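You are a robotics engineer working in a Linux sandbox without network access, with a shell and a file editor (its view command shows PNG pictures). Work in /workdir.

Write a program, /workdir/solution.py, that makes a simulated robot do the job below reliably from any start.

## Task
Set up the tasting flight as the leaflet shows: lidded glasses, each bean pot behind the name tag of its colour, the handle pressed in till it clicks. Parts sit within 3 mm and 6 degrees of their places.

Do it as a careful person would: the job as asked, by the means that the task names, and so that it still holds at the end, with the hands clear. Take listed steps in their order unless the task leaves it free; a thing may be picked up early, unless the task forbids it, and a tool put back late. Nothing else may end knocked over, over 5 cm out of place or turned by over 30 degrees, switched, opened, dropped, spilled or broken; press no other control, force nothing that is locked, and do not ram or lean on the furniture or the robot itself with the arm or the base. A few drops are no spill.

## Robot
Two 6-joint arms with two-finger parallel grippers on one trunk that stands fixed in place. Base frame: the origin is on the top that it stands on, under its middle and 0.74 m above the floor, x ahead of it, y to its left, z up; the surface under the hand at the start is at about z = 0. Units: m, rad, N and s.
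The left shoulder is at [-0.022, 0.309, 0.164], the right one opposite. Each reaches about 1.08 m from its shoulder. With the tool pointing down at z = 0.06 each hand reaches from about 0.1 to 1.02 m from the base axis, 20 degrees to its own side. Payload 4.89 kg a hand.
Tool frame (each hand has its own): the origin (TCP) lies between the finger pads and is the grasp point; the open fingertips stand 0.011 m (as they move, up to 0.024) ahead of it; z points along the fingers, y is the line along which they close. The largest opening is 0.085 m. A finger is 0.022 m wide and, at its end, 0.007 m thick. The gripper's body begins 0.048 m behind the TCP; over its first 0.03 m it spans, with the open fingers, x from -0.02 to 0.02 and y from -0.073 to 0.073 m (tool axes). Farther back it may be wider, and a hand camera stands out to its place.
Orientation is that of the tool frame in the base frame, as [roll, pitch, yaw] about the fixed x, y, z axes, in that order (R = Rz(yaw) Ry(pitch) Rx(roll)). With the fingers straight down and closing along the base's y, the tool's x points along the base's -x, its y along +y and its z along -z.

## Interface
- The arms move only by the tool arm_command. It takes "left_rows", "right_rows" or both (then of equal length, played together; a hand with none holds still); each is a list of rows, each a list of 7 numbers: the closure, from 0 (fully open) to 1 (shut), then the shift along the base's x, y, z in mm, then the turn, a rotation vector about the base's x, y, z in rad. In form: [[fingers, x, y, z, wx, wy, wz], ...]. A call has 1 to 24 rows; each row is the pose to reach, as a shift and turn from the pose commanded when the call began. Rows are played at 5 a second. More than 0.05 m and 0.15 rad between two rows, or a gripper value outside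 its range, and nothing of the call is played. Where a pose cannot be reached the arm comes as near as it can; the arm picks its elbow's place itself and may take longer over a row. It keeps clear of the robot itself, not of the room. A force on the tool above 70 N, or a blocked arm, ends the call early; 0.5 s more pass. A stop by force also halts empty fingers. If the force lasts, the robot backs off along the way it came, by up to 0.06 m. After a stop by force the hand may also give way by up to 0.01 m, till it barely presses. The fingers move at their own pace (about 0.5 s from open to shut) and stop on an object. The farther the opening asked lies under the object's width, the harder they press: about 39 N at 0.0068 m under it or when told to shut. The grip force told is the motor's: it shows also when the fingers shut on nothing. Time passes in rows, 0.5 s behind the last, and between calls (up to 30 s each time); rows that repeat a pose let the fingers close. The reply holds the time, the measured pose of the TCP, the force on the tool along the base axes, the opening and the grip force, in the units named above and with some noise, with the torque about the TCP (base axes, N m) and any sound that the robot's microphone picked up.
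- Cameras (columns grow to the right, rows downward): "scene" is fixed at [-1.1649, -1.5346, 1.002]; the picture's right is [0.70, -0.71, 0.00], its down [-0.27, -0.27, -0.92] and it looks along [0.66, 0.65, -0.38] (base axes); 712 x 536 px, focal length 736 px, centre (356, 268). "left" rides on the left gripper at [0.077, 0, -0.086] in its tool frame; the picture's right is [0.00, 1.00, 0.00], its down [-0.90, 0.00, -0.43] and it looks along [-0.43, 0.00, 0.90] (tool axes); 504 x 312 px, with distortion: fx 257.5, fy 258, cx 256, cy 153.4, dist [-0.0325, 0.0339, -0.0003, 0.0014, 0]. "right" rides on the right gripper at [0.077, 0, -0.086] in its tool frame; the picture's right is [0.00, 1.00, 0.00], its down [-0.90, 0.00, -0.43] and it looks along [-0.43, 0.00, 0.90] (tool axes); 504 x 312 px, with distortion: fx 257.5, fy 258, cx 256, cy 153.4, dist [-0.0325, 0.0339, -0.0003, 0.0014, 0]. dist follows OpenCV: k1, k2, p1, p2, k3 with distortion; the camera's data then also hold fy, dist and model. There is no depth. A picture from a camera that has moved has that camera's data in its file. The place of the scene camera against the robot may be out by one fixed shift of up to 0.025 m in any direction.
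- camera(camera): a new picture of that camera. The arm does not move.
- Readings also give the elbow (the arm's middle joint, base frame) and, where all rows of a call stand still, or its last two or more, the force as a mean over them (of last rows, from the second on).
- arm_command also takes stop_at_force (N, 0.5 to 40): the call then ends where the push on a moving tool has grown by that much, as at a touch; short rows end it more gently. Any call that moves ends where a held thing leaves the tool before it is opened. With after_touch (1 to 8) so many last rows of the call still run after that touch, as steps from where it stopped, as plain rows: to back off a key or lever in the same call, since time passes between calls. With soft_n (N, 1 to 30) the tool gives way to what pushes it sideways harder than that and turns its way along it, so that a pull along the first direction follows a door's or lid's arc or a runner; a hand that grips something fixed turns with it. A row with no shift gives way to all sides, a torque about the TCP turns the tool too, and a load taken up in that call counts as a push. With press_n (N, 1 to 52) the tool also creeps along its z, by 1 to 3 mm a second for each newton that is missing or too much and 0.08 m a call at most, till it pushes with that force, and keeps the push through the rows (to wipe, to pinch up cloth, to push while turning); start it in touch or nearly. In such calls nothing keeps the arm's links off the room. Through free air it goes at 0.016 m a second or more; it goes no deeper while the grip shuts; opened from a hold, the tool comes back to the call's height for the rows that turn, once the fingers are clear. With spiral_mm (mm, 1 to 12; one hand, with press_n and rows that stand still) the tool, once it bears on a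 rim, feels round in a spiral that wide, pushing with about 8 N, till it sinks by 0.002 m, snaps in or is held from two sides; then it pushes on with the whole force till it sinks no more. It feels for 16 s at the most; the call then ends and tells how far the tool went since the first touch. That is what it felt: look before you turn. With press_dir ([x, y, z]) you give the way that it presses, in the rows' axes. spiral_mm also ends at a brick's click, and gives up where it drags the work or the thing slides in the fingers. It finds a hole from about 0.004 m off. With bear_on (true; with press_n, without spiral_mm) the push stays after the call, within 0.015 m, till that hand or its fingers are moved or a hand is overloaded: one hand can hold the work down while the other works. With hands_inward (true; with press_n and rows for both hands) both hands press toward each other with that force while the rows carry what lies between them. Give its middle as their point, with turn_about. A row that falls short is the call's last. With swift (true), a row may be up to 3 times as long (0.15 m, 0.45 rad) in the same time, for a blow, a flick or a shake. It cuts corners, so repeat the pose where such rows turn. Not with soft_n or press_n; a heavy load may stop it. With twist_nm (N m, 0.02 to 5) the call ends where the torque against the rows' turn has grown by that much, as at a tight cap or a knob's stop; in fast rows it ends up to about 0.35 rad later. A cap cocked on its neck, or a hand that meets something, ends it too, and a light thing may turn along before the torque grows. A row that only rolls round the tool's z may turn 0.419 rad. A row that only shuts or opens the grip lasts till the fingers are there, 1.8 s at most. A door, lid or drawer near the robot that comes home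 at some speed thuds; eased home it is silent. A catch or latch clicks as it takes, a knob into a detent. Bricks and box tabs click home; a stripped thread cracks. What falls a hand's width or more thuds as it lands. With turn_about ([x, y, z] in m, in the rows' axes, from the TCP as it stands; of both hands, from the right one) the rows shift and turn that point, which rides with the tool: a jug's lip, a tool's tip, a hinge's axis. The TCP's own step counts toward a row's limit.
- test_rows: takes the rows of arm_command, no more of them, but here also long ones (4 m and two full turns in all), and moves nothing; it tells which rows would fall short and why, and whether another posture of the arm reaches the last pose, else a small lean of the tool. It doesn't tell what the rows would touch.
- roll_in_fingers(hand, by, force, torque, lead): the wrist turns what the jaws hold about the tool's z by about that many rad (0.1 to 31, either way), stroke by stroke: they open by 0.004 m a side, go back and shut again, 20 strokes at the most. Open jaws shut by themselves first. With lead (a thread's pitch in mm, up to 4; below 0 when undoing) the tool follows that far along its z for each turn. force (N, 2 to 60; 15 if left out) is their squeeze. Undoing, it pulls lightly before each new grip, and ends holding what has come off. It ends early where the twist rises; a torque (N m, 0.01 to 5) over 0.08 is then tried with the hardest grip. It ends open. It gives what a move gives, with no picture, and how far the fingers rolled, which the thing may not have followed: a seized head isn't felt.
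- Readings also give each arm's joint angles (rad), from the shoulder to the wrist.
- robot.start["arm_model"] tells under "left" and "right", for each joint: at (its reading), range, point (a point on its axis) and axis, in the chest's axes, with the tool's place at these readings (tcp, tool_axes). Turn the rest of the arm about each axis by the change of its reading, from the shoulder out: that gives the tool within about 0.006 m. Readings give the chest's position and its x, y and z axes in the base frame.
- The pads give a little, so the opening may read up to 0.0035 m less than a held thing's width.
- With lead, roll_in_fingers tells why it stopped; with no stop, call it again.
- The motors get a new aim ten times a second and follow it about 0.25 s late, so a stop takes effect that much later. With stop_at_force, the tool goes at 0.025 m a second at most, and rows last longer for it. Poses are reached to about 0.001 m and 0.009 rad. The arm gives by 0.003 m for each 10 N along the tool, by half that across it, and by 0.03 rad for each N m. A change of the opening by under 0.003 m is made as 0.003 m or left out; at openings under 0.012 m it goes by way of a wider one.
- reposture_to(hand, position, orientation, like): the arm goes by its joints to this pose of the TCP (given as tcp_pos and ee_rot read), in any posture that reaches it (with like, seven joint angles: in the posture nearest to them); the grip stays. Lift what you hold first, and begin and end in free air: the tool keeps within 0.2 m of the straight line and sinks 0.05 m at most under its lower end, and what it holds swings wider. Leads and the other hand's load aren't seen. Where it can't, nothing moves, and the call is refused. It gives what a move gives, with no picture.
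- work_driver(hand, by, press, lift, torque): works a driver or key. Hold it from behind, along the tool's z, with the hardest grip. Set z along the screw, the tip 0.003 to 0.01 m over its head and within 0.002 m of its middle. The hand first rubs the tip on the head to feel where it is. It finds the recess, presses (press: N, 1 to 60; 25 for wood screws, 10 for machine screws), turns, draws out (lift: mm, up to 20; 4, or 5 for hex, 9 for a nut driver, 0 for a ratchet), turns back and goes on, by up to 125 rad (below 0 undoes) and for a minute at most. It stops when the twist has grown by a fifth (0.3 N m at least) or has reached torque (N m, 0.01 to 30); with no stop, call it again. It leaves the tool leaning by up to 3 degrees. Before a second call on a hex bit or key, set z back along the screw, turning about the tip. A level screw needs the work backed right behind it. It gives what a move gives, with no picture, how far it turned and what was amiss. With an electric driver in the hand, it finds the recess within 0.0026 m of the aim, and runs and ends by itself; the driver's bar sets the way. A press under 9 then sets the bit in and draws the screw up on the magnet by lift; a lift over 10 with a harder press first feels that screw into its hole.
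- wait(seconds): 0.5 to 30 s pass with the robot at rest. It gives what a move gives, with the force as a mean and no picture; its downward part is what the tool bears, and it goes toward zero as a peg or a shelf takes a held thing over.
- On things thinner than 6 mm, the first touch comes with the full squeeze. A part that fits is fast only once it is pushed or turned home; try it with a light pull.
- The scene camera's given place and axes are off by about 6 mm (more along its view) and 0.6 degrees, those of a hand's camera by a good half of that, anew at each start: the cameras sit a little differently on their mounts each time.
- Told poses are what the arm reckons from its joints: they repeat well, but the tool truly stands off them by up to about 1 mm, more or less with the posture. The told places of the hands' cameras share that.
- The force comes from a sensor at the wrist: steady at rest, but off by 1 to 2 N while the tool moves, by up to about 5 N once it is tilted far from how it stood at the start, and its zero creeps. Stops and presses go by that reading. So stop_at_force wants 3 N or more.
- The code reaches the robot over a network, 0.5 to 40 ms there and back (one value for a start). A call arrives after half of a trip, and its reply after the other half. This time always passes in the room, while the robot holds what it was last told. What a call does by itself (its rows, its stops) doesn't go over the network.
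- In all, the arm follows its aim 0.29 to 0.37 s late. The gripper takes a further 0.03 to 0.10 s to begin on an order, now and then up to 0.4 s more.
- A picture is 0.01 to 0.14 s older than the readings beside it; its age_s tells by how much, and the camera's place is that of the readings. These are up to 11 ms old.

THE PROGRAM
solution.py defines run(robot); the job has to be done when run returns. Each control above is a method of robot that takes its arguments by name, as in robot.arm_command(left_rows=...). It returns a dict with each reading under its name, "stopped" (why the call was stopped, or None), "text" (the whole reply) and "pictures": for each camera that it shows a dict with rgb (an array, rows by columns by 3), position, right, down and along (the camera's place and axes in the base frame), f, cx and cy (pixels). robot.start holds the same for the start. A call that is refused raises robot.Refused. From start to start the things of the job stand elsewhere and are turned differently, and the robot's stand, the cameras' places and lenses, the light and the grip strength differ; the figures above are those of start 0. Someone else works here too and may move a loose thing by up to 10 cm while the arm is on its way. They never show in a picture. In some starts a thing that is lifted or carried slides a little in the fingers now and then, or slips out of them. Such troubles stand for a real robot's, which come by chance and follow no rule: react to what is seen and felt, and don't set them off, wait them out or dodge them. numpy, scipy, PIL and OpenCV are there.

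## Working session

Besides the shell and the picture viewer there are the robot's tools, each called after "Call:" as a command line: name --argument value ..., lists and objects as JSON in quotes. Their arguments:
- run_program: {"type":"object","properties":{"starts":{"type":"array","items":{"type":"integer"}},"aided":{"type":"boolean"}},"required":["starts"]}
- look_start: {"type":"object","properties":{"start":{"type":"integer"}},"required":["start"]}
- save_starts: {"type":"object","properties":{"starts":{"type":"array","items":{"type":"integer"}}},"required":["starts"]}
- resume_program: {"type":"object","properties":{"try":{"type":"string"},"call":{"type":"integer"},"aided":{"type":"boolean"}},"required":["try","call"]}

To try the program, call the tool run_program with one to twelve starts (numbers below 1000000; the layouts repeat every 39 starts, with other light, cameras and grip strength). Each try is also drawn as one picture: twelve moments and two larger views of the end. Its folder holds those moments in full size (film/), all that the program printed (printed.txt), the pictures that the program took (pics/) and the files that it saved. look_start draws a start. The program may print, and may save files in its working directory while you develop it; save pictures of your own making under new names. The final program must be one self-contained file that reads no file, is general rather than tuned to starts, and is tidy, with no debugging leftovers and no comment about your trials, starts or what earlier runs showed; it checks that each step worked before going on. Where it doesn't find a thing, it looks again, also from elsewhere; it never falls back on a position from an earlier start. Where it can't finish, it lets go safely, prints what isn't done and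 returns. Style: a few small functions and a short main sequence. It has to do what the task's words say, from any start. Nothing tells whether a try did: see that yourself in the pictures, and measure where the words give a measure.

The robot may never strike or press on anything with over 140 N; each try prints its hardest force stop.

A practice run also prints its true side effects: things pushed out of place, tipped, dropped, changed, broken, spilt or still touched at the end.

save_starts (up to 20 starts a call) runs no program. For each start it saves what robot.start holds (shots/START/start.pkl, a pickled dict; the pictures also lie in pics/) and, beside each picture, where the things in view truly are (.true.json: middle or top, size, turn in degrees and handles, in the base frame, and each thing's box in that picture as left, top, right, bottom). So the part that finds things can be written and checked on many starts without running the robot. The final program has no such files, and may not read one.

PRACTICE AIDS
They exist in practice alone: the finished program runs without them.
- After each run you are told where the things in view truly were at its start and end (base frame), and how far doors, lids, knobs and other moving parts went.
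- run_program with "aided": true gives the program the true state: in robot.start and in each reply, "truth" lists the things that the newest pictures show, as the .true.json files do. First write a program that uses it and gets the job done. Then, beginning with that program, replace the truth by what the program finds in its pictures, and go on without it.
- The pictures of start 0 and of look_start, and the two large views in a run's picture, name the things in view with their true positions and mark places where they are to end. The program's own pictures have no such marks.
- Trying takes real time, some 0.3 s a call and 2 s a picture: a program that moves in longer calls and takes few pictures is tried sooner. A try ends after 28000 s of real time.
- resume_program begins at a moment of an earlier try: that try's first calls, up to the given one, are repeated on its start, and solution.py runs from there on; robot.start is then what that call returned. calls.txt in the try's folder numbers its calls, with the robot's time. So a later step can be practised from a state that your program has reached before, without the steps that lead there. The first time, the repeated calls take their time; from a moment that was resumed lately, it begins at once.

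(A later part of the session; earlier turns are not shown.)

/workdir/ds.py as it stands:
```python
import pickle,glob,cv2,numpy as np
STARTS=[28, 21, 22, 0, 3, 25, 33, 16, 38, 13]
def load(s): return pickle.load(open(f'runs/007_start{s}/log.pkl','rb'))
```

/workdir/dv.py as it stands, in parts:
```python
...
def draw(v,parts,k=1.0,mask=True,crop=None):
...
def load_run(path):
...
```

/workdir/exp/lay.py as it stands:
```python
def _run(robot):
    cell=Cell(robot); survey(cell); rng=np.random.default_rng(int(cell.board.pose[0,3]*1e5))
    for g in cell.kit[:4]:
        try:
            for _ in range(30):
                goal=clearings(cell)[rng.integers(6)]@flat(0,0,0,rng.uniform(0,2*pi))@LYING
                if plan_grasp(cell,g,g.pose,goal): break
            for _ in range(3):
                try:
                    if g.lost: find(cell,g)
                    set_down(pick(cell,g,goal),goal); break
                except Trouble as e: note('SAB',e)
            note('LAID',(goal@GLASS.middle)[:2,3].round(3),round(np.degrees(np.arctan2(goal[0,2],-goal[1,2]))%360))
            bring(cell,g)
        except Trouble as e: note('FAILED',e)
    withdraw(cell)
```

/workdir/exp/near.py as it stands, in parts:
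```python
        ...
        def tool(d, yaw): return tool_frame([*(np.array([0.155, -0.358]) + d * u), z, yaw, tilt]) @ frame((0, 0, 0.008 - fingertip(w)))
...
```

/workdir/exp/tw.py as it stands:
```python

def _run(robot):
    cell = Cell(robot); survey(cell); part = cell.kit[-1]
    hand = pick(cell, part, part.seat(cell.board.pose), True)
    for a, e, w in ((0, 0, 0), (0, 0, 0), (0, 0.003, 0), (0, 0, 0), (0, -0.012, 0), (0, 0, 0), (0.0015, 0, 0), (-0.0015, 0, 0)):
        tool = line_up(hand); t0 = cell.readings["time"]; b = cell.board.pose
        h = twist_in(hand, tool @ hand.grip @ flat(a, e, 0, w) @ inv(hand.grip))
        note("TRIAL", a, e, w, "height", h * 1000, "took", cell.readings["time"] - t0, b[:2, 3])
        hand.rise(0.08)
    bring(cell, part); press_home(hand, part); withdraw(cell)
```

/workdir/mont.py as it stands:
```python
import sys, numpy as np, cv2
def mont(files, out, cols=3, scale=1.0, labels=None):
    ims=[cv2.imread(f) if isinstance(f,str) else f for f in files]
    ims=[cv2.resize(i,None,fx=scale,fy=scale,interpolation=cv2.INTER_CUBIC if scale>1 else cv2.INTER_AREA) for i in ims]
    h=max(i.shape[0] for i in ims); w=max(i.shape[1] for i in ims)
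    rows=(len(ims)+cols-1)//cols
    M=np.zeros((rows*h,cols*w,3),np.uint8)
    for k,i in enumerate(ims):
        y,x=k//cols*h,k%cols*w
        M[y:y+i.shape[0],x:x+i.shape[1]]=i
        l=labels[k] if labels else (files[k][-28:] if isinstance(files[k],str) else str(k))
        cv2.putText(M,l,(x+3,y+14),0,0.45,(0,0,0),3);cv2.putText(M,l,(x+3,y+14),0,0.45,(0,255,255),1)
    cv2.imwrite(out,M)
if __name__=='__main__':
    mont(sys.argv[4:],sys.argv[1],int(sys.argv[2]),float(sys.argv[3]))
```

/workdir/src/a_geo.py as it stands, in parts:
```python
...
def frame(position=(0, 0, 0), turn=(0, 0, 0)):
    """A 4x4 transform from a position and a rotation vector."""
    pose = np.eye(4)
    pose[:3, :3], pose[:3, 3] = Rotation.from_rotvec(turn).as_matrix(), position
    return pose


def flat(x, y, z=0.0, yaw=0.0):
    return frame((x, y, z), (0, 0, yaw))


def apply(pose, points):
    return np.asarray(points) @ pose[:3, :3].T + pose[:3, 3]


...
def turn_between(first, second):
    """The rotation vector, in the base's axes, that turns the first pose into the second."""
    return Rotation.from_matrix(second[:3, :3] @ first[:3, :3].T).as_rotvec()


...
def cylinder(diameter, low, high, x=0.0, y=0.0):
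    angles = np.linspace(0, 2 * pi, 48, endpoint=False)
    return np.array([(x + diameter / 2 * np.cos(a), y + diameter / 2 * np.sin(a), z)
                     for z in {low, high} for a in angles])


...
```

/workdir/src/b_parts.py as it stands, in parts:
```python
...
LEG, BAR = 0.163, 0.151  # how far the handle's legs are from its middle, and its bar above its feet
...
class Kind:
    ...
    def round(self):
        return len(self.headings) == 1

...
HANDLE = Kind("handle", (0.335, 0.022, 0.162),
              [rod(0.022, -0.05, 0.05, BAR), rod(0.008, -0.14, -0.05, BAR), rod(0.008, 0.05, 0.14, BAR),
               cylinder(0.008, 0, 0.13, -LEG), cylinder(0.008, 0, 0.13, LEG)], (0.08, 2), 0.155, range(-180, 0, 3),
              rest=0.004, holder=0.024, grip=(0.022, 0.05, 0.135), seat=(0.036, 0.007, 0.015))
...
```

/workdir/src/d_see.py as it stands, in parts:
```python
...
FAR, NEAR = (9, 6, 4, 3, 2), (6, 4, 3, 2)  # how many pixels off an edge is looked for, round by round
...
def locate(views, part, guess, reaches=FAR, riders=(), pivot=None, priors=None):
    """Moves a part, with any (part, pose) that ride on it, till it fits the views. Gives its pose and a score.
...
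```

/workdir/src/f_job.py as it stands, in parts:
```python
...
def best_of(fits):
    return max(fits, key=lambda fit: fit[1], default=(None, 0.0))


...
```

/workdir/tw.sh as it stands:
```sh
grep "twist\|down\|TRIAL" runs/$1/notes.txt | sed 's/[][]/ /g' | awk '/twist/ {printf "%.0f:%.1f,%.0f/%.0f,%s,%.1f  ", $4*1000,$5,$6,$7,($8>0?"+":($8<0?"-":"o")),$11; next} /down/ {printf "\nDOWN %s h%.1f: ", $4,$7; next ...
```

```bash
cd /workdir && cat src/d_see.py; python3 mkresume.py 020_start73 116 exp/tw.py
```

```text
# ---------------------------------------------------------------- seeing

CELL = 0.0025
GRID = np.stack(np.meshgrid(np.arange(-0.15, 0.9, CELL), np.arange(-0.75, 0.75, CELL)), -1)
SWELL = 0.3
FAR, NEAR = (9, 6, 4, 3, 2), (6, 4, 3, 2)  # how many pixels off an edge is looked for, round by round


class View:
    """One picture of a hand camera, and what the robot's balls and the known things cover in it."""

    def __init__(self, eye, picture, balls, things):
        self.eye, self.load, self.told = eye, eye.load, np.eye(4)
        self.told[:3] = np.column_stack([picture[key] for key in ("right", "down", "along", "position")])
        self.focal = np.array([picture["f"], picture.get("fy", picture["f"])])
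        self.centre = np.array([picture["cx"], picture["cy"]])
        self.dist = picture.get("dist", np.zeros(5))
        self.rgb = cv2.GaussianBlur(picture["rgb"].astype(np.float32), (0, 0), 0.7)
        height, width = self.rgb.shape[:2]
        rays = (np.dstack(np.meshgrid(np.arange(1, width, 3), np.arange(1, height, 3))) - self.centre) / self.focal
        rays = np.pad(rays, ((0, 0), (0, 0), (0, 1)), constant_values=1)
        centres = apply(self.inverse(), balls[:, :3])
        depth = rays / norm(rays, axis=2, keepdims=True) @ centres.T
        covered = (depth > 0) & (np.sum(centres ** 2, 1) - depth ** 2 < (balls[:, 3] + 0.004) ** 2)
        self.free = cv2.resize(np.float32(~covered.any(2)), (width, height))
        self.things = [(piece[:, 2].max(), thing, cv2.convexHull(np.int32(self.pixels(apply(self.inverse(), piece)))))
                       for thing in things for piece, _ in thing.outlines(thing.pose)]

    def inverse(self):
        return inv(self.told @ self.eye.mount)

    def pixels(self, points):
        """Where points given in the camera's frame fall in the picture."""
        depth = np.maximum(points[..., 2], 1e-3)
        x, y = points[..., 0] / depth, points[..., 1] / depth
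        k1, k2, p1, p2, k3 = self.dist
        square = np.minimum(x * x + y * y, 2)
        gain = 1 + square * (k1 + square * (k2 + square * k3)) + 2 * (p1 * y + p2 * x).clip(-0.1, 0.1)
        return (np.stack([x * gain + p2 * square, y * gain + p1 * square], -1) * self.focal + self.centre).clip(-2000, 2500)

    def layer(self, tint):
        """How strongly each pixel shows a tint; the table's wood gives zero."""
        weights, strictness = TINTS[tint]
        change = self.rgb / self.eye.wood - 1
        return np.float32(change @ weights - strictness * np.abs(change @ np.cross(weights, [0.577] * 3)))

    def cover(self, part):
        """For each pixel, the height under which other things may hide a part."""
        cover = np.zeros_like(self.free)
        for top, thing, hull in sorted(self.things, key=lambda entry: entry[0]):
            if thing is not part:
                cv2.polylines(cv2.fillConvexPoly(cover, hull, top), [hull], True, top, 5)
        between_pads = part is self.load and part.kind is not LID
        return np.where((self.free > 0.99) | between_pads, cover, np.float32(9))


def sample(image, pixels, outside=0):
    return cv2.remap(image, np.float32(pixels), None, cv2.INTER_LINEAR, borderValue=outside)


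def outline(view, pieces, cover, to_camera):
    """Points of the pieces that lie on their visible outlines, the outward normals in the picture, and the visible share."""
    points, normals = [], []
    for piece, sign in pieces:
        corners = view.pixels(apply(to_camera, piece))
        ring = cv2.convexHull(np.float32(corners), returnPoints=False)[:, 0]
        ring = np.append(ring, ring[0])
        sides = np.diff(corners[ring], axis=0)
        run = np.append(0, np.cumsum(norm(sides, axis=1) + 1e-9))
        marks = np.arange(0, run[-1], 2.5)
        points.append(np.column_stack([np.interp(marks, run, column) for column in piece[ring].T]))
        normals.append((sides / np.diff(run)[:, None])[np.searchsorted(run, marks, "right") - 1, ::-1] * (sign, -sign))
    points, normals = np.vstack(points)[:30000], np.vstack(normals)[:30000]
    shown = sample(cover, view.pixels(apply(to_camera, points))[None], 9)[0] < points[:, 2] + 0.003
    return points[shown], normals[shown], shown.mean()


def find_edges(layer, start, normals, reach, part):
    """For each outline pixel, the nearby place where the part's tint falls off outward, and how well that shows."""
    least, most = part.kind.contrast if part.lost else (part.kind.contrast[0], np.inf)
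    steps = np.arange(-reach - 1.5, reach + 1.6, 0.5)
    profile = sample(layer, start[:, None] + steps[:, None] * normals[:, None])
    fall, steps = profile[:, :-4] - profile[:, 4:], steps[2:-2]
    best = 1 + np.argmax((np.minimum(fall, 3 * least + 0.1 * fall) * (1 - 0.5 * (steps / reach) ** 2))[:, 1:-1], 1)
    before, peak, after = (fall[np.arange(len(best)), best + k] for k in (-1, 0, 1))
    shift = steps[best] + 0.25 * ((before - after) / np.minimum(before - 2 * peak + after, -1e-6)).clip(-2, 2)
    level = np.median(profile[:, :len(steps) // 2 + 2].max(1))
    return start + shift[:, None] * normals, (peak / least * 2).clip(0, 1) * (least / 2 < level < most)


def adjust(views, members, to_camera, priors, reaches):
    """Fits to_camera(values, view), which moves the members (part, pose) as one, to their edges.

    Gives the values and the share of the outlines that the pictures bear out. One more value is fitted along
    with them: by how many pixels blur and shade make the edges look drawn in.
    """
    values, stiffness = np.zeros(len(priors) + 1), np.diag(np.append(priors, SWELL) ** -2.0)
    cases = [(view, part, part.outlines(pose), view.cover(part), view.layer(part.tint)) for view in views for part, pose in members]
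    for reach in reaches:
        found, weights, enough = [], [], 0
        for view, part, pieces, cover, layer in cases:
            points, normals, share = outline(view, pieces, cover, to_camera(values[:-1], view))
            shown = max(share / 0.6, len(points) / (150 if part.lost else 70))
            if shown > 0.15:
                start = view.pixels(apply(to_camera(values[:-1], view), points)) - values[-1] * normals
                aims, weight = find_edges(layer, start, normals, reach, part)
                found, weights, enough = found + [(view, points, normals, aims)], np.append(weights, weight), enough + shown
        if not found:
            return values[:-1], 0.0

        def misses(values):
            return np.concatenate([np.sum((view.pixels(apply(to_camera(values[:-1], view), points)) - aims) * normals, 1)
                                   for view, points, normals, aims in found]) - values[-1]

        miss, step = misses(values), np.zeros(len(values))
        slopes = np.column_stack([(misses(values + 1e-6 * unit) - miss) / 1e-6 for unit in np.eye(len(values))])
        for scale in (reach, reach / 2, reach / 4, reach / 4):
            pull = slopes.T * weights ** 2 / (1 + ((miss + slopes @ step) / scale) ** 2) ** 2
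            step = -np.linalg.solve(pull @ slopes + stiffness, pull @ miss + stiffness @ values)
        values = values + step
    return values[:-1], np.mean(weights * np.exp(-(miss + slopes @ step) ** 2 / 2)) * min(1, enough)


def locate(views, part, guess, reaches=FAR, riders=(), pivot=None, priors=None):
    """Moves a part, with any (part, pose) that ride on it, till it fits the views. Gives its pose and a score.

    The priors tell how far it may shift along and turn about each of the pivot's axes; unless given, it stays on its level.
    """
    priors = np.array(priors or (0.02, 0.02, 0, 0, 0, 0 if part.kind.round and upright(guess) else 0.5))
    pivot = flat(*apply(guess, part.kind.solid).mean(0)) if pivot is None else pivot
    inverses, back, units = {view: view.inverse() for view in views}, inv(pivot), np.eye(6)[priors > 0]

    def motion(values):
        return pivot @ frame(*np.split(values @ units, 2)) @ back

    values, score = adjust(views, [(part, guess), *riders], lambda values, view: inverses[view] @ motion(values),
                           priors[priors > 0], reaches)
    return motion(values) @ guess, score


def painted(pieces, cell, half):
    """The sum of the pieces' weights over a square of cells about the origin, seen from above."""
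    blank = np.zeros((2 * half + 1,) * 2, np.float32)
    return sum(cv2.fillConvexPoly(blank.copy(), cv2.convexHull(np.int32(16 * (piece[:, :2] / cell + half))), weight, shift=4)
               for piece, weight in pieces)


def guesses(views, part):
    """The likeliest poses of a part, from matching its footprint with the views seen from above."""
    kind = part.kind
    plane = np.dstack([GRID, np.full(GRID.shape[:2], kind.seen_at)])
    total, seen = 0, 1e-3
    for view in views:
        pixels = view.pixels(apply(view.inverse(), plane))
        weight = sample(view.free, pixels) / norm(plane - view.told[:3, 3], axis=2) ** 4
        total, seen = total + weight * sample(view.layer(part.tint), pixels), seen + weight
    least, most = kind.contrast
    above = np.float32(total / seen)
    above = above.clip(-least, min(8 * least, 0.6 * most)) * (cv2.dilate(cv2.blur(above, (9, 9)), np.ones((9, 9))) < 1.2 * most)
    half = int(kind.size[0] * 0.6 / CELL) + 8
    yaws, answers = np.radians(kind.headings), []
    for yaw in yaws:
        footprint = painted(part.outlines(flat(0, 0, 0, yaw)), CELL, half)
        kernel = cv2.GaussianBlur(footprint, (0, 0), 1) - cv2.GaussianBlur(footprint, (0, 0), 4)
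        answers.append(cv2.filter2D(above, -1, kernel) / np.sum(kernel * footprint))
    best, turn = np.max(answers, 0), np.argmax(answers, 0)
    peaks = np.argwhere((best == cv2.dilate(best, np.ones((min(half // 2 + 3, 21),) * 2))) & (best > least / 3))
    return [flat(*GRID[i, j], kind.rest, yaws[turn[i, j]]) for i, j in sorted(peaks, key=lambda at: -best[tuple(at)])]


def match_tipped(views, glass, spot):
    """Fits a glass on its side near a spot to the tint in the views; its thick foot is pale. Gives its pose and a score."""
    middle, steps = raised(spot, LYING[2, 3]), np.arange(-50, 51) / 1000
    patch = apply(middle, np.dstack([*np.meshgrid(steps, steps), np.zeros((101, 101))]))
    postures = [flat(0, 0, 0, yaw) @ LYING for yaw in np.radians(range(0, 360, 5))]
    likeness, seen = np.zeros((len(postures), 41, 41)), 0
    for view in views:
        pixels, eye = view.pixels(apply(view.inverse(), patch)), apply(inv(middle), view.told[:3, 3])
        free = np.float32(sample(view.cover(glass), pixels, 9) == 0)
        tint, share = sample(view.layer(glass.tint), pixels).clip(0, 0.33), free[20:-20, 20:-20].mean() ** 2
        for index, posture in enumerate(postures if share > 0.2 else ()):
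            rays = [(apply(raised(posture, -LYING[2, 3]), piece) - eye, weight) for piece, weight in LAYERS]
            model = cv2.blur(painted([(eye - ray * eye[2] / ray[:, 2:], weight) for ray, weight in rays], 0.001, 70), (5, 5))
            likeness[index] += share * np.nan_to_num(cv2.matchTemplate(model, tint, cv2.TM_CCOEFF_NORMED, mask=free)).clip(0, 1)
        seen += share * (share > 0.2)
    index, row, column = np.unravel_index(likeness.argmax(), likeness.shape)
    note("tipped", (likeness.max() / max(seen, 0.6)) ** 4, (likeness[(index + 33 + np.arange(7)) % 72].max() / max(seen, 0.6)) ** 4, index * 5, seen, apply(spot, (steps[70 - column], steps[70 - row], 0)))
    return spot @ flat(steps[70 - column], steps[70 - row]) @ postures[index], (likeness.max() / max(seen, 0.6)) ** 4


def calibrate(views, board):
    """Finds how one camera sits on its hand, and with it the board, from views with the hand turned."""
    eye, back = views[0].eye, inv(board.pose)
    inverses = {view: view.inverse() for view in views}
    values, score = adjust(views, [(board, board.pose)], lambda values, view: frame(values[3:6], values[6:]) @ inverses[view]
                           @ board.pose @ flat(*values[:2], 0, values[2]) @ back,
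                           [0.02, 0.02, 0.1] + [0.005] * 3 + [0.01] * 3, (12, *FAR, 2))
    eye.mount = eye.mount @ inv(frame(values[3:6], values[6:]))
    board.pose = board.pose @ flat(*values[:2], 0, values[2])
    return score
call 505 hand right load None time 767.7
```

Call:
resume_program --try "020_start73" --call 505

```text
start 73: the program ran to its end; ended at 1011 s after 178 calls; force stops 0; side effects: none; picture: runs/023_start73/film.png
truly, at the start (base frame, m): flight board middle [0.233, -0.069, 0.011], turned -98.0 degrees; tasting glass middle [0.078, 0.169, 0.03], turned -78.0 degrees; aroma lid middle [0.303, 0.213, 0.014], turned 175.0 degrees; red bean pot middle [0.321, -0.287, 0.016], turned -77.0 degrees; red name tag middle [0.429, -0.349, 0.023], turned -75.0 degrees; tasting glass middle [0.021, 0.236, 0.03], turned -62.0 degrees; aroma lid middle [0.253, 0.285, 0.014], turned -54.0 degrees; orange name tag middle [0.483, -0.334, 0.023], turned -75.0 degrees; tasting glass middle [0.166, 0.174, 0.03], turned -71.0 degrees; aroma lid middle [0.38, 0.257, 0.014], turned -85.0 degrees; purple bean pot middle [0.364, -0.392, 0.016], turned 74.0 degrees; purple name tag middle [0.413, -0.287, 0.023], turned -75.0 degrees; tasting glass middle [0.12, 0.258, 0.03], turned -52.0 degrees; aroma lid middle [0.347, 0.347, 0.014], turned 68.0 degrees; green bean pot middle [0.193, -0.385, 0.016], turned 87.0 degrees; green name tag middle [0.467, -0.273, 0.023], turned -75.0 degrees
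truly, at the end (base frame, m): flight board middle [0.233, -0.079, 0.011], turned -98.0 degrees; tasting glass middle [0.264, -0.118, 0.042], turned -48.0 degrees; aroma lid middle [0.264, -0.117, 0.079], turned 100.0 degrees; red bean pot middle [0.23, 0.028, 0.029], turned -88.0 degrees; red name tag middle [0.194, 0.033, 0.03], turned -98.0 degrees; tasting glass middle [0.283, 0.021, 0.042], turned -133.0 degrees; aroma lid middle [0.273, -0.047, 0.079], turned -116.0 degrees; orange bean pot middle [0.221, -0.041, 0.029], turned 95.0 degrees; orange name tag middle [0.184, -0.036, 0.03], turned -98.0 degrees; tasting glass middle [0.255, -0.187, 0.042], turned -79.0 degrees; aroma lid middle [0.283, 0.022, 0.079], turned -123.0 degrees; purple bean pot middle [0.211, -0.111, 0.029], turned 84.0 degrees; purple name tag middle [0.175, -0.105, 0.03], turned -97.0 degrees; tasting glass middle [0.273, -0.048, 0.042], turned -64.0 degrees; aroma lid middle [0.255, -0.186, 0.079], turned -29.0 degrees; green bean pot middle [0.202, -0.181, 0.029], turned -131.0 degrees
[798 p5] TRIAL 0 0 0 height -2.36 took 5.9 [ 0.2331 -0.0767]
[813 p7] TRIAL 0 0 0 height -0.473 took 7.3 [ 0.233  -0.0769]
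[839 p9] TRIAL 0 0.003 0 height -0.868 took 18.6 [ 0.233  -0.0769]
[852 p11] TRIAL 0 0 0 height -2.56 took 6 [ 0.2336 -0.0774]
[898 p13] TRIAL 0 -0.012 0 height inf took 38 [ 0.234  -0.0774]
[911 p15] TRIAL 0 0 0 height -2.79 took 6.1 [ 0.2335 -0.0773]
[926 p17] TRIAL 0.0015 0 0 height -0.0256 took 6.9 [ 0.2337 -0.0772]
[971 p19] TRIAL -0.0015 0 0 height inf took 38 [ 0.2336 -0.0773]
[999 p22] PRESSED snap [ 0.3043  0.1233 -1.6833] [-9.1, -9.3, 52.7]
left 0 real 837 cpu 7 sim 1011.5
```

```bash
cd /workdir && bash tw.sh 023_start73; echo; grep -v twist runs/023_start73/notes.txt | cut -c1-200; ls runs/023_start73/pics | head -40
```

```text
DOWN 0 h-2.7: 
 798 p5  TRIAL 0 0 0 height -2.36 took 5.9   0.2331 -0.0767 
DOWN 0 h11.5: 
 813 p7  TRIAL 0 0 0 height -0.473 took 7.3   0.233  -0.0769 
DOWN 0 h12.2: 0:11.1,3/10,o,0.1  9:11.0,-1/6,o,0.1  18:10.4,0/7,o,-0.0  9:9.7,-7/6,-,0.3  0:10.0,-6/5,-,0.3  
 839 p9  TRIAL 0 0.003 0 height -0.868 took 18.6   0.233  -0.0769 
DOWN 0 h-2.9: 
 852 p11  TRIAL 0 0 0 height -2.56 took 6   0.2336 -0.0774 
DOWN 0 h12.1: -0:10.8,-0/4,o,0.0  9:10.7,0/5,o,-0.2  18:10.6,1/4,o,-0.0  9:10.6,1/3,o,0.2  -0:10.6,-0/5,o,-0.2  -9:10.7,-3/7,o,-0.0  -18:10.6,2/7,o,0.4  -27:10.5,1/9,o,-0.1  -18:10.5,-1/5,o,-0.2  -9:10.1,-3/7,o,-0.0  0:10.5,-0/5,o,-0.2  9:10.4,1/4,o,0.2  18:10.2,2/8,o,-0.0  27:10.5,-2/4,o,-0.1  
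 898 p13  TRIAL 0 -0.012 0 height inf took 38   0.234  -0.0774 
DOWN 0 h-3.4: 
 911 p15  TRIAL 0 0 0 height -2.79 took 6.1   0.2335 -0.0773 
DOWN 0 h1.5: 
 926 p17  TRIAL 0.0015 0 0 height -0.0256 took 6.9   0.2337 -0.0772 
DOWN 0 h10.9: -0:10.2,1/7,o,-0.1  9:10.3,-3/7,o,0.1  18:10.2,2/8,o,-0.2  9:10.0,2/8,o,0.2  0:10.0,0/5,o,0.0  -9:10.0,2/10,o,-0.2  -18:10.0,-1/8,o,0.2  -27:10.0,2/8,o,0.1  -18:9.9,0/7,o,-0.3  -9:9.9,1/5,o,-0.2  -0:10.0,0/5,o,-0.1  9:10.1,1/5,o,-0.1  18:10.0,2/8,o,0.0  27:9.9,0/5,o,-0.2  
 971 p19  TRIAL -0.0015 0 0 height inf took 38   0.2336 -0.0773 
DOWN 0 h-3.5: 
[771 p1] confirm handle 0.725 [0.0447 0.0892] -0.00275 [ 0.4094 -0.0146  0.2418  1.8259  0.602 ]
[775 p2] confirm handle 0.822 [ 0.0296 -1.7154] -0.000502 [ 0.4092 -0.0151  0.1643  1.8274  0.6019]
[778 p2] shut 0.0216 [-0.0383  0.0109 -0.3216] [0.0007 0.0047 0.0015]
[781 p3] handle 0.829 [-3.1961 -2.7065 -5.1413] [-0.6571  0.3188 -2.4757] [-0.0222  0.0167  0.0022]
[788 p4] handle 0.844 [5.0195 7.6479 2.3529] [ 0.3954  1.501  -2.9269] [ 0.0487 -0.031  -0.0066]
[788 p4] board 0.808 [ 1.2435 -1.8335] -0.0154
[792 p5] handle 0.842 [-0.855   0.1475  2.2791] [-1.067  -0.5768  2.0482] [ 0.0025 -0.0014  0.0021]
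[792 p5] board 0.81 [-0.4392  1.1566] 0.00795
[797 p5] down 0 [ 0.116  -0.696  -2.6663] [-0.0016 -0.003  -0.0062]
[798 p5] ended [-0.5377  0.4338 -3.1773] [-0.0004  0.0049  0.0008] [ 0.5215 -0.1343 -0.1   ]
[798 p5] TRIAL 0 0 0 height -2.36 took 5.9 [ 0.2331 -0.0767]
[801 p6] handle 0.85 [ 3.2908 -0.5123 -0.5049] [ 1.1566  0.759  -2.8473] [ 0.0008 -0.0143 -0.0084]
[801 p6] board 0.802 [ 0.1683 -1.05  ] -0.00477
[806 p7] handle 0.837 [-0.1757  0.0536  2.7505] [-0.4898 -0.8404  2.4081] [ 0.0011 -0.0021  0.0044]
[806 p7] board 0.812 [-0.3246  0.7664] 0.00551
[809 p7] down 0 [ 0.8969  0.5023 11.5439] [-0.0024 -0.0079  0.0034]
[813 p7] ended [-1.6102 -0.3373 -1.7472] [ 0.0015  0.0077 -0.0005] [-0.0355 -0.5087 -0.2   ]
[813 p7] TRIAL 0 0 0 height -0.473 took 7.3 [ 0.233  -0.0769]
[816 p8] handle 0.861 [ 3.5127 -0.4806  0.8604] [ 0.5327  0.7612 -2.4267] [ 0.0004 -0.02   -0.0079]
[816 p8] board 0.795 [-0.0924 -0.1992] -0.00238
[820 p9] handle 0.84 [-0.3741 -0.0351  2.6786] [-0.5217 -0.8737  2.5168] [ 0.0013 -0.001   0.0039]
[820 p9] board 0.808 [0.169  0.2832] 0.0025
[824 p9] down 0 [ 1.5049 -0.239  12.2221] [-0.0004 -0.0077 -0.0032]
[839 p9] ended [ 0.8571 -6.3    -0.2546] [-0.0077 -0.0037 -0.0138] [-0.0346 -1.2161  0.4   ]
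[839 p9] TRIAL 0 0.003 0 height -0.868 took 18.6 [ 0.233  -0.0769]
[842 p10] handle 0.857 [ 2.4639  2.0802 -0.1305] [ 0.5502  0.6742 -2.2296] [ 0.0111 -0.0128 -0.0016]
[842 p10] board 0.793 [ 0.7325 -1.3277] -0.0101
[846 p11] handle 0.848 [-1.0117 -0.018   2.1059] [-0.8151 -0.4026  2.3173] [0.0002 0.0013 0.0021]
[846 p11] board 0.808 [-0.1661  0.8134] 0.00509
[851 p11] down 0 [-0.0408 -0.9009 -2.8952] [-0.005  -0.001  -0.0011]
[852 p11] ended [-0.5712  0.101  -3.1188] [-0.0001  0.0034 -0.0006] [0.1982 0.0265 0.4   ]
[852 p11] TRIAL 0 0 0 height -2.56 took 6 [ 0.2336 -0.0774]
[856 p12] handle 0.861 [ 3.057   0.3487 -0.3258] [ 0.9964  0.8661 -2.582 ] [ 0.0054 -0.0138 -0.0081]
[856 p12] board 0.801 [ 0.1794 -0.6617] -0.00296
[860 p13] handle 0.835 [-0.8884 -0.0179  1.8245] [-0.701  -0.6796  2.0252] [0.0003 0.0012 0.0038]
[860 p13] board 0.807 [0.1816 0.6418] 0.00339
[864 p13] down 0 [ 1.0469 -0.5984 12.1427] [-0.0059 -0.0098  0.0003]
[898 p13] ended [ 0.008   4.0585 11.0563] [-0.0016 -0.0033  0.0252] [-1.9364 -0.7074  4.3   ]
[898 p13] TRIAL 0 -0.012 0 height inf took 38 [ 0.234  -0.0774]
[901 p14] handle 0.88 [ 2.7488 -1.9502 -0.6905] [ 1.0202  0.41   -2.5969] [-0.0064 -0.0116 -0.0085]
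[901 p14] board 0.82 [-0.1409 -0.8783] -0.005
[905 p15] handle 0.849 [-0.9948 -0.1688  2.9704] [-1.0407 -0.7605  2.9196] [ 0.0016 -0.0003  0.0021]
[905 p15] board 0.804 [-0.3325  0.9665] 0.00504
[910 p15] down 0 [-0.3151  0.6668 -3.3563] [0.0016 0.001  0.0012]
[911 p15] ended [-0.1896  0.4817 -2.9563] [0.0016 0.001  0.0012] [-0.02   -0.6079 -1.    ]
[911 p15] TRIAL 0 0 0 height -2.79 took 6.1 [ 0.2335 -0.0773]
[915 p16] handle 0.849 [ 3.2244 -0.148  -0.1081] [ 0.9558  0.865  -2.5981] [ 0.0021 -0.0152 -0.0081]
[915 p16] board 0.821 [ 0.2035 -0.6397] -0.0035
[919 p17] handle 0.83 [-0.8051 -0.3724  1.9498] [-0.3787 -0.6571  2.4085] [-0.0014  0.0028  0.0031]
[919 p17] board 0.812 [-0.0228  0.746 ] 0.00388
[923 p17] down 0 [ 0.7086 -1.1548  1.4503] [-0.0029 -0.0017 -0.0045]
[926 p17] ended [ 0.4639  0.435  -0.4113] [ 0.0055  0.0024 -0.0023] [ 6.2311 -0.5859  5.9   ]
[926 p17] TRIAL 0.0015 0 0 height -0.0256 took 6.9 [ 0.2337 -0.0772]
[929 p18] handle 0.844 [ 1.9679 -2.0323 -0.2396] [-2.2936  1.5795 -5.0186] [-0.0126 -0.0288 -0.0106]
[929 p18] board 0.825 [ 0.272  -0.7707] -0.00225
[933 p19] handle 0.864 [0.7613 0.2377 1.1352] [ 0.2873 -0.8451  0.6181] [ 0.0018 -0.0032  0.005 ]
[933 p19] board 0.82 [-0.3837  0.7023] 0.00341
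[937 p19] down 0 [ 0.9884 -0.1233 10.8553] [-0.0027 -0.0047 -0.001 ]
[971 p19] ended [ 0.413   5.2479 10.4212] [ 0.002  -0.0031  0.0302] [0.3875 0.1409 4.8   ]
[971 p19] TRIAL -0.0015 0 0 height inf took 38 [ 0.2336 -0.0773]
[974 p20] handle 0.866 [ 1.6385 -0.5583  0.0607] [-0.3625  0.5098 -2.1323] [-0.0003 -0.0134 -0.0062]
[974 p20] board 0.83 [ 0.0397 -0.6357] -0.0047
[979 p21] handle 0.863 [ 0.0552 -0.0481  2.3297] [-0.1191 -0.461   2.1408] [-0.0003 -0.0012  0.0028]
[979 p21] board 0.811 [-0.0325  0.6999] 0.00454
[984 p21] down 0 [ 0.4961 -1.1164 -3.4683] [-0.0054 -0.0039 -0.0049]
[985 p21] ended [ 0.1025 -0.3957 -3.157 ] [ 0.0031 -0.0007 -0.0031] [0.2739 1.7507 0.    ]
[988 p22] board 0.779 [-0.3518  0.1073] -0.000977
[988 p22] check handle 0.839 [ 0.0715 -1.3421]
[999 p22] PRESSED snap [ 0.3043  0.1233 -1.6833] [-9.1, -9.3, 52.7]
551_right.json
551_right.png
555_right.json
555_right.png
558_right.json
558_right.png
564_right.json
564_right.png
570_right.json
570_right.png
573_right.json
573_right.png
579_right.json
579_right.png
582_right.json
582_right.png
590_right.json
590_right.png
593_right.json
593_right.png
611_right.json
611_right.png
614_right.json
614_right.png
620_right.json
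620_right.png
623_right.json
623_right.png
657_right.json
657_right.png
660_right.json
660_right.png
666_right.json
666_right.png
669_right.json
669_right.png
677_right.json
677_right.png
680_right.json
680_right.png
```

View /workdir/runs/023_start73/film.png

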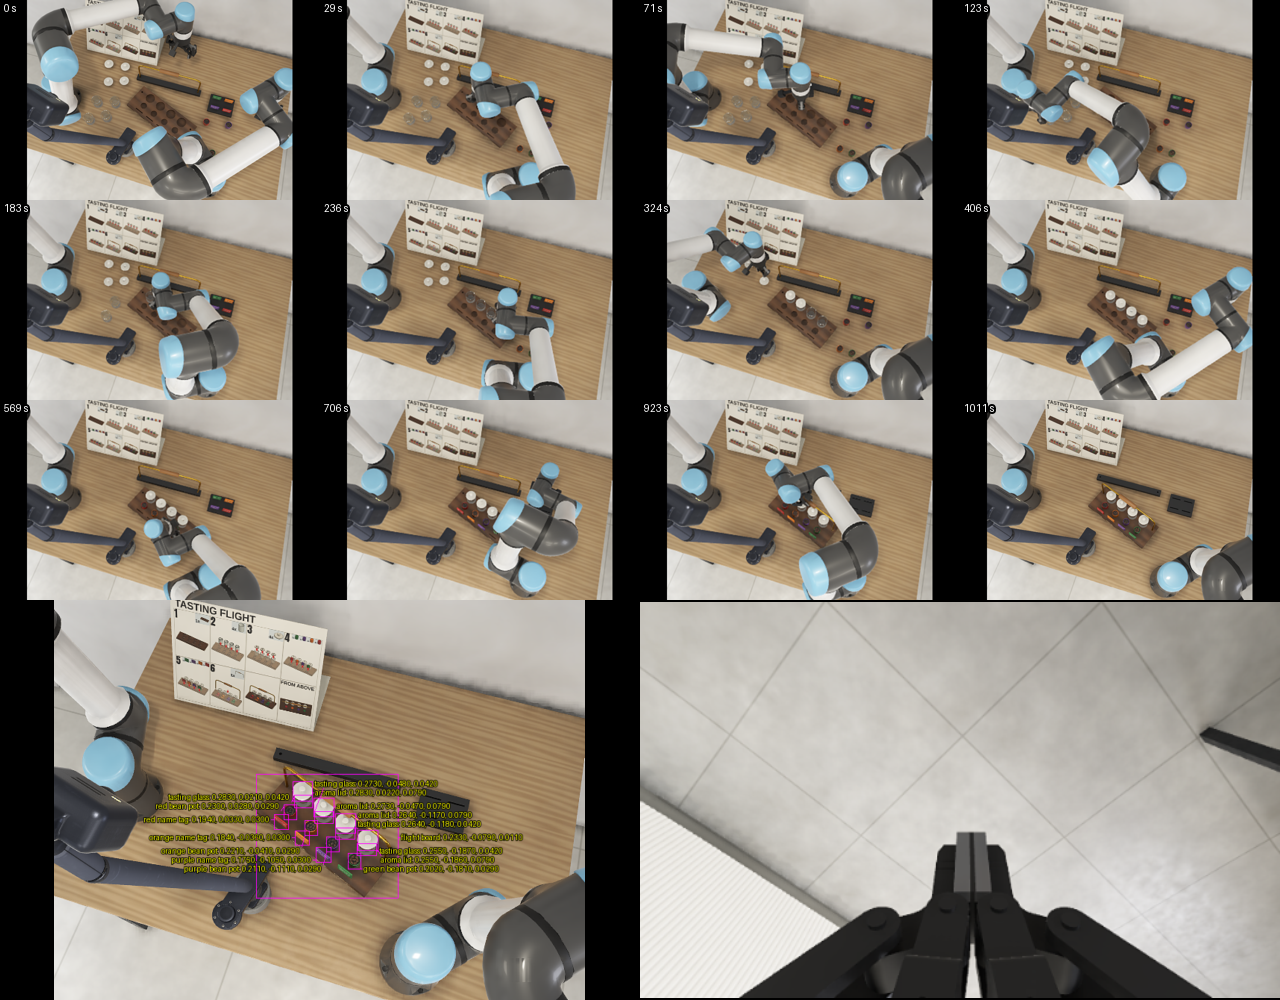

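```bash
cd /workdir && cat dv.py t46.py; python3 - <<'E'
import cv2,numpy as np
a=[cv2.resize(cv2.imread(f'runs/023_start73/pics/{n}_right.png'),None,fx=2,fy=2,interpolation=cv2.INTER_CUBIC) for n in (579,582)]
cv2.imwrite('v/a.png',np.vstack(a))
E
```

```text
import glob,pickle,time
for f in sorted(glob.glob('src/[a-y]_*.py')): exec(open(f).read())
from mont import mont
from lay import truth
import ds
np.set_printoptions(suppress=True,precision=4,linewidth=200)
class Eye:
    def __init__(s): s.mount=np.eye(4); s.wood=None; s.load=None
def stance_of(last,h):
    R=Rotation.from_euler('xyz',last[h+'_ee_rot']).as_matrix()
    return np.array([*last[h+'_tcp_pos'],np.arctan2(R[0,1],-R[1,1]),np.arcsin(R[2,0])])
def mkviews(L):
    eyes={h:Eye() for h in SIDES}; V=[]
    for l in L:
        h=l['hand']; B=[TRUNK]
        for g,s in SIDES.items():
            q=stance_of(l['last'],g); u,f,_=arm_balls(s,q); B+=[u[0],f[0],placed_balls(hand_balls(l['last'][g+'_grip_width'])[:-7 if g==h else None],q)[0]]
        v=View(eyes[h],l['pic'],np.vstack(B),[]); v.tag=l['tag']; v.hand=h; v.raw=l['pic']['rgb']; V.append(v)
    for h,e in eyes.items():
        if any(v.hand==h for v in V): e.wood=np.median(np.vstack([v.rgb[v.free>.99] for v in V if v.hand==h and v.tag!='cal']),0)
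    return V,eyes
def draw(v,parts,k=1.0,mask=True,crop=None):
    im=v.raw[...,::-1].astype(np.float32)
    if mask: im=im*(0.6+0.4*v.free[...,None])+(1-v.free[...,None])*[60,0,0]
    im=cv2.resize(im.clip(0,255).astype(np.uint8),None,fx=k,fy=k,interpolation=cv2.INTER_CUBIC)
    for p in parts:
        T=v.inverse(); P,N,s=outline(v,p.outlines(p.pose),v.cover(p),T)
        for u,w in v.pixels(apply(T,P)): cv2.circle(im,(int(((u+.5)*k-.5)*16),int(((w+.5)*k-.5)*16)),6,(0,255,0),-1,cv2.LINE_AA,4)
    if crop is not None:
        u,w=(v.pixels(apply(v.inverse(),crop[0]))*k).astype(int); r=crop[1]
        im=cv2.copyMakeBorder(im,r,r,r,r,0); u=np.clip(u,0,im.shape[1]-2*r); w=np.clip(w,0,im.shape[0]-2*r); im=im[w:w+2*r,u:u+2*r]
    return im
def setup(s,L=None):
    V,eyes=mkviews(L or ds.load(s)); b=Part(BOARD,'dark'); sv=[v for v in V if v.tag!='cal']
    b.pose=locate(sv,b,guesses(sv,b,1)[0])[0]
    for h in SIDES:
        if any(v.hand==h for v in V): calibrate([v for v in V if v.hand==h],b)
    return V,eyes,b
class _E: pass
def load_run(path):
    D=pickle.load(open(path+'/log.pkl','rb')); L=D['log']; V=[]
    for l in L:
        if l['pic']['rgb'].ndim<3: l['pic']['rgb']=cv2.imdecode(l['pic']['rgb'],1)
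        h=l['hand']; B=[TRUNK]; e=_E(); e.mount,e.wood=D['eyes'][h]
        for g,s in SIDES.items():
            q=stance_of(l['last'],g); u,f,_=arm_balls(s,q); B+=[u[0],f[0],placed_balls(hand_balls(min(.085,l['last'][g+'_grip_width']))[:-7 if g==h else None],q)[0]]
        tool=frame(l['last'][h+'_tcp_pos'],Rotation.from_euler('xyz',l['last'][h+'_ee_rot']).as_rotvec()); P=parts_of(l)
        if l['load'] is not None: P[l['load']].pose=tool@l['grip']
        e.load=None if l['load'] is None else P[l['load']]
        v=View(e,l['pic'],np.vstack(B),[p for p in P[2:] if p.pose is not None]); v.raw=l['pic']['rgb']; v.l=l; v.hand=h; v.tool=tool; v.P=P; V.append(v)
    return V
def parts_of(l):
    P=[Part(BOARD,'dark'),Part(LEAFLET,'white')]+[Part(GLASS,'clear') for _ in range(4)]+[Part(LID,'white') for _ in range(4)]+[Part(k,c) for k in (POT,TAG) for c in COLOURS]+[Part(HANDLE,'brass')]
    for p,q,c,x in zip(P,l['poses'],l['columns'],[0,0,*COLUMNS*4,0]): p.pose,p.lost,p.seated,p.column=q,q is None,c is not None,x
    return P
def surveys():
    for run,s,L,E,T,b in pickle.load(open('surveys.pkl','rb')):
        V,eyes=mkviews(L)
        for h,e in eyes.items(): e.mount,e.wood=E[h]
        yield s,V,T,b
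def note(*a): pass
def load_some(path,idx):
    D=pickle.load(open(path+'/log.pkl','rb')); D['log']=[D['log'][i] for i in idx]
    import os; os.makedirs('/tmp/ls',exist_ok=True); pickle.dump(D,open('/tmp/ls/log.pkl','wb')); return load_run('/tmp/ls')
from dv import *
ims=[]
for run,idx in (('022_start73',[3,5,7,9]),('021_start73',[7,9,11,15])):
    for v in load_some('runs/'+run,idx):
        ims.append(v.raw[100:,130:380,::-1].copy())
mont(ims,'v/a.png',4,1.2)
```

View /workdir/v/a.png

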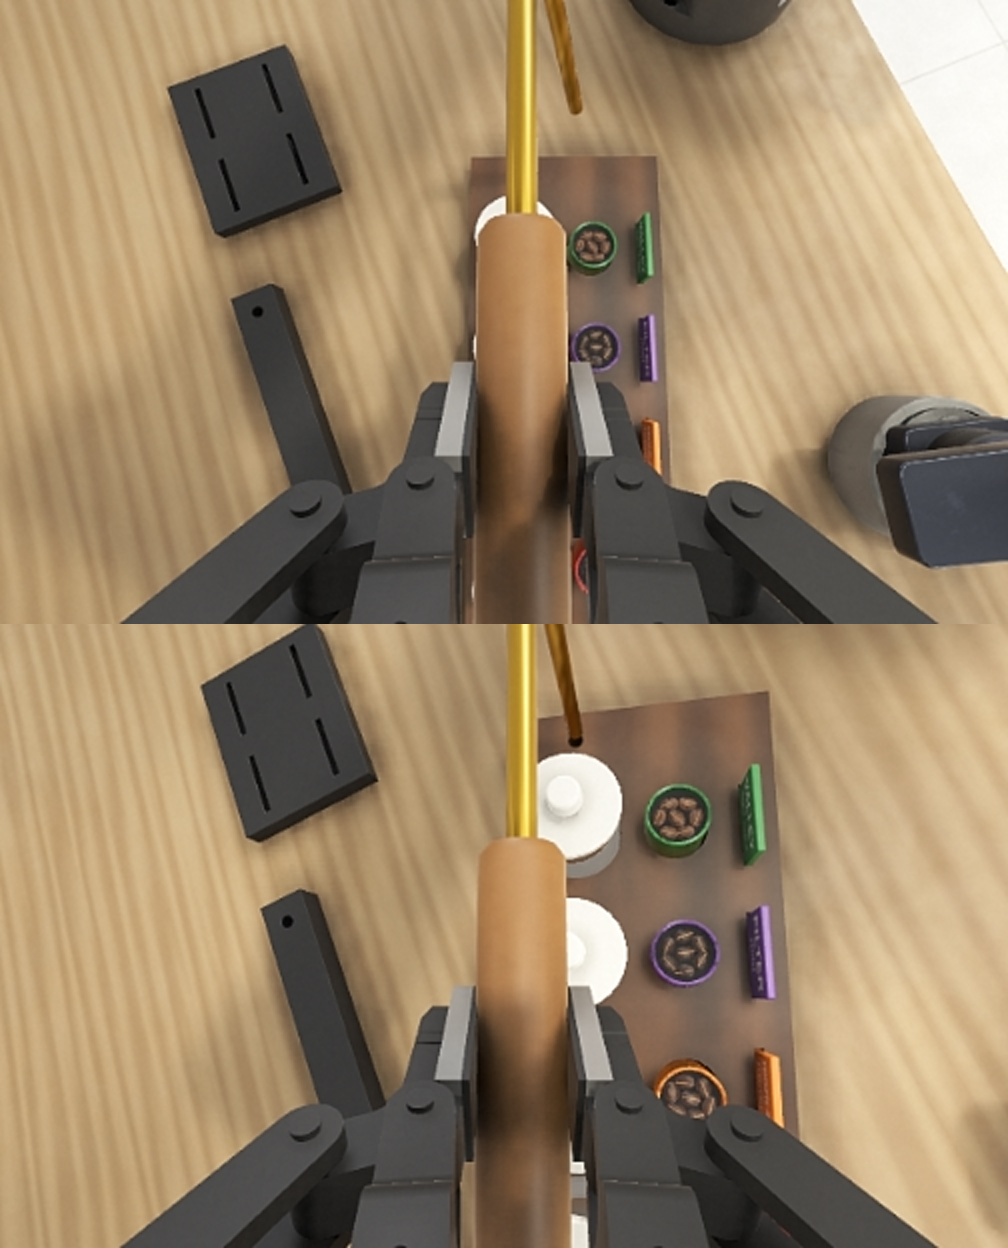

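```bash
cd /workdir && cat > t49.py <<'E'
from dv import *
import sys
V=load_run('runs/'+sys.argv[1])
V=[v for v in V if v.load is not None and v.load.kind is HANDLE]
g0=V[0].l['grip']; bar=flat(0,0,BAR)
def ball(x): return np.vstack([cylinder(0.008*np.sin(a),0.004-0.004*np.cos(a),0.13,x) for a in (0.3,0.7,1.1,1.57)])
base=list(HANDLE.pieces)
ims=[]
for v in V:
    out=[]
    for pieces in (base, base[:3]+[ball(-LEG),ball(LEG)]):
        HANDLE.pieces=pieces
        h=v.load; nom=v.tool@g0
        pose,score=best_of(locate([v],h,nom@bar@frame(turn=(s,0,0))@inv(bar),NEAR,pivot=nom@bar,priors=(0.002,0.001,0,0.05,0.02,0.01)) for s in (0,.05,-.05))
        d=inv(nom)@pose
        out.append(f"{score:.2f} bar {(apply(d,(0,0,BAR))*1000)[:2].round(1)} turn {(turn_between(np.eye(4),d)*1000).round(0)} foot {(apply(d,(LEG,0,0))*1000-(163,0,0)).round(1)}")
    print(' | '.join(out))
    h.pose=pose
    ims.append(draw(v,[h],5,False,(apply(pose,(LEG,0,0.005)),100)))
mont(ims,'v/a.png',7,1)
E
python3 t49.py 023_start73
```

```text
0.80 bar [-1.5 -0.2] turn [-17.  17.   2.] foot [-4.  -2.5 -2.7] | 0.81 bar [-1.5 -0.2] turn [-12.   9.   0.] foot [-2.9 -2.1 -1.5]
0.71 bar [-2.2  0. ] turn [29. -8.  1.] foot [-0.9  4.6  1.4] | 0.72 bar [-2.2 -0. ] turn [27. -4.  2.] foot [-1.6  4.4  0.7]
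0.82 bar [-2.4  0.3] turn [30. -9. -0.] foot [-1.   4.8  1.6] | 0.82 bar [-2.4  0.3] turn [28. -3.  1.] foot [-1.9  4.6  0.6]
0.70 bar [-2.2 -0. ] turn [ 30. -17.  -3.] foot [0.4 4.  2.9] | 0.70 bar [-2.2 -0.1] turn [ 28. -14.  -2.] foot [-0.1  3.8  2.3]
0.81 bar [-1.8  0.1] turn [24. -4. -1.] foot [-1.3  3.6  0.6] | 0.81 bar [-1.8  0.1] turn [24. -4. -1.] foot [-1.2  3.6  0.7]
0.72 bar [-2.1  0.1] turn [ 23. -18.  -4.] foot [0.6 2.8 3. ] | 0.72 bar [-2.1  0.1] turn [ 26. -24.  -5.] foot [1.5 3.1 4. ]
0.81 bar [-1.9  0. ] turn [ 21. -17.  -3.] foot [0.6 2.7 2.8] | 0.82 bar [-2.  0.] turn [ 28. -33.  -6.] foot [2.9 3.2 5.5]
0.68 bar [-1.9 -0.2] turn [ 25. -16.   3.] foot [0.4 4.1 2.6] | 0.69 bar [-1.9 -0.2] turn [ 25. -14.   3.] foot [0.2 4.1 2.4]
0.81 bar [-2.1  0.3] turn [ 31. -23.  -1.] foot [1.4 4.6 3.9] | 0.82 bar [-2.2  0.3] turn [ 39. -42.  -5.] foot [4.  5.1 7. ]
0.69 bar [-1.7  0.1] turn [22. -7.  3.] foot [-0.7  3.9  1.1] | 0.69 bar [-1.7  0.2] turn [ 24. -11.   1.] foot [-0.   4.   1.9]
0.80 bar [-2.   0.3] turn [ 30. -24.  -2.] foot [1.6 4.5 4.1] | 0.80 bar [-2.   0.3] turn [ 30. -23.  -2.] foot [1.4 4.4 3.9]
0.68 bar [-1.7 -0.3] turn [ 12. -13.  -0.] foot [0.2 1.4 2.1] | 0.69 bar [-1.7 -0.3] turn [ 12. -13.  -0.] foot [0.1 1.4 2.1]
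0.77 bar [-1.9  0.1] turn [ 24. -29.  -9.] foot [2.5 2.1 4.9] | 0.78 bar [-1.9  0.1] turn [ 27. -35. -11.] foot [3.3 2.4 5.8]
0.66 bar [-1.6 -0.1] turn [ 3. -5. -1.] foot [-0.8  0.1  0.8] | 0.67 bar [-1.6 -0.1] turn [ 5. -8. -2.] foot [-0.3  0.3  1.4]
0.74 bar [-1.3  0.4] turn [ 17. -23. -12.] foot [2.1 1.  3.8] | 0.74 bar [-1.3  0.4] turn [ 19. -26. -12.] foot [2.5 1.1 4.3]
0.67 bar [-0.7 -0. ] turn [-15. -14.  -2.] foot [ 1.4 -2.6  2.3] | 0.68 bar [-0.7 -0. ] turn [-15. -13.  -2.] foot [ 1.2 -2.7  2.1]
0.68 bar [-0. -0.] turn [ -8. -15.  -5.] foot [ 2.2 -2.1  2.4] | 0.67 bar [-0.  0.] turn [ -7. -17.  -6.] foot [ 2.5 -2.   2.7]
0.65 bar [-1.4 -0.5] turn [-18. -17.  -2.] foot [ 1.2 -3.5  2.9] | 0.66 bar [-1.4 -0.5] turn [-18. -18.  -2.] foot [ 1.2 -3.5  2.9]
0.68 bar [0.8 0.1] turn [-14. -16.  -6.] foot [ 3.1 -3.   2.6] | 0.68 bar [0.8 0.1] turn [-12. -18.  -7.] foot [ 3.5 -2.9  3. ]
```

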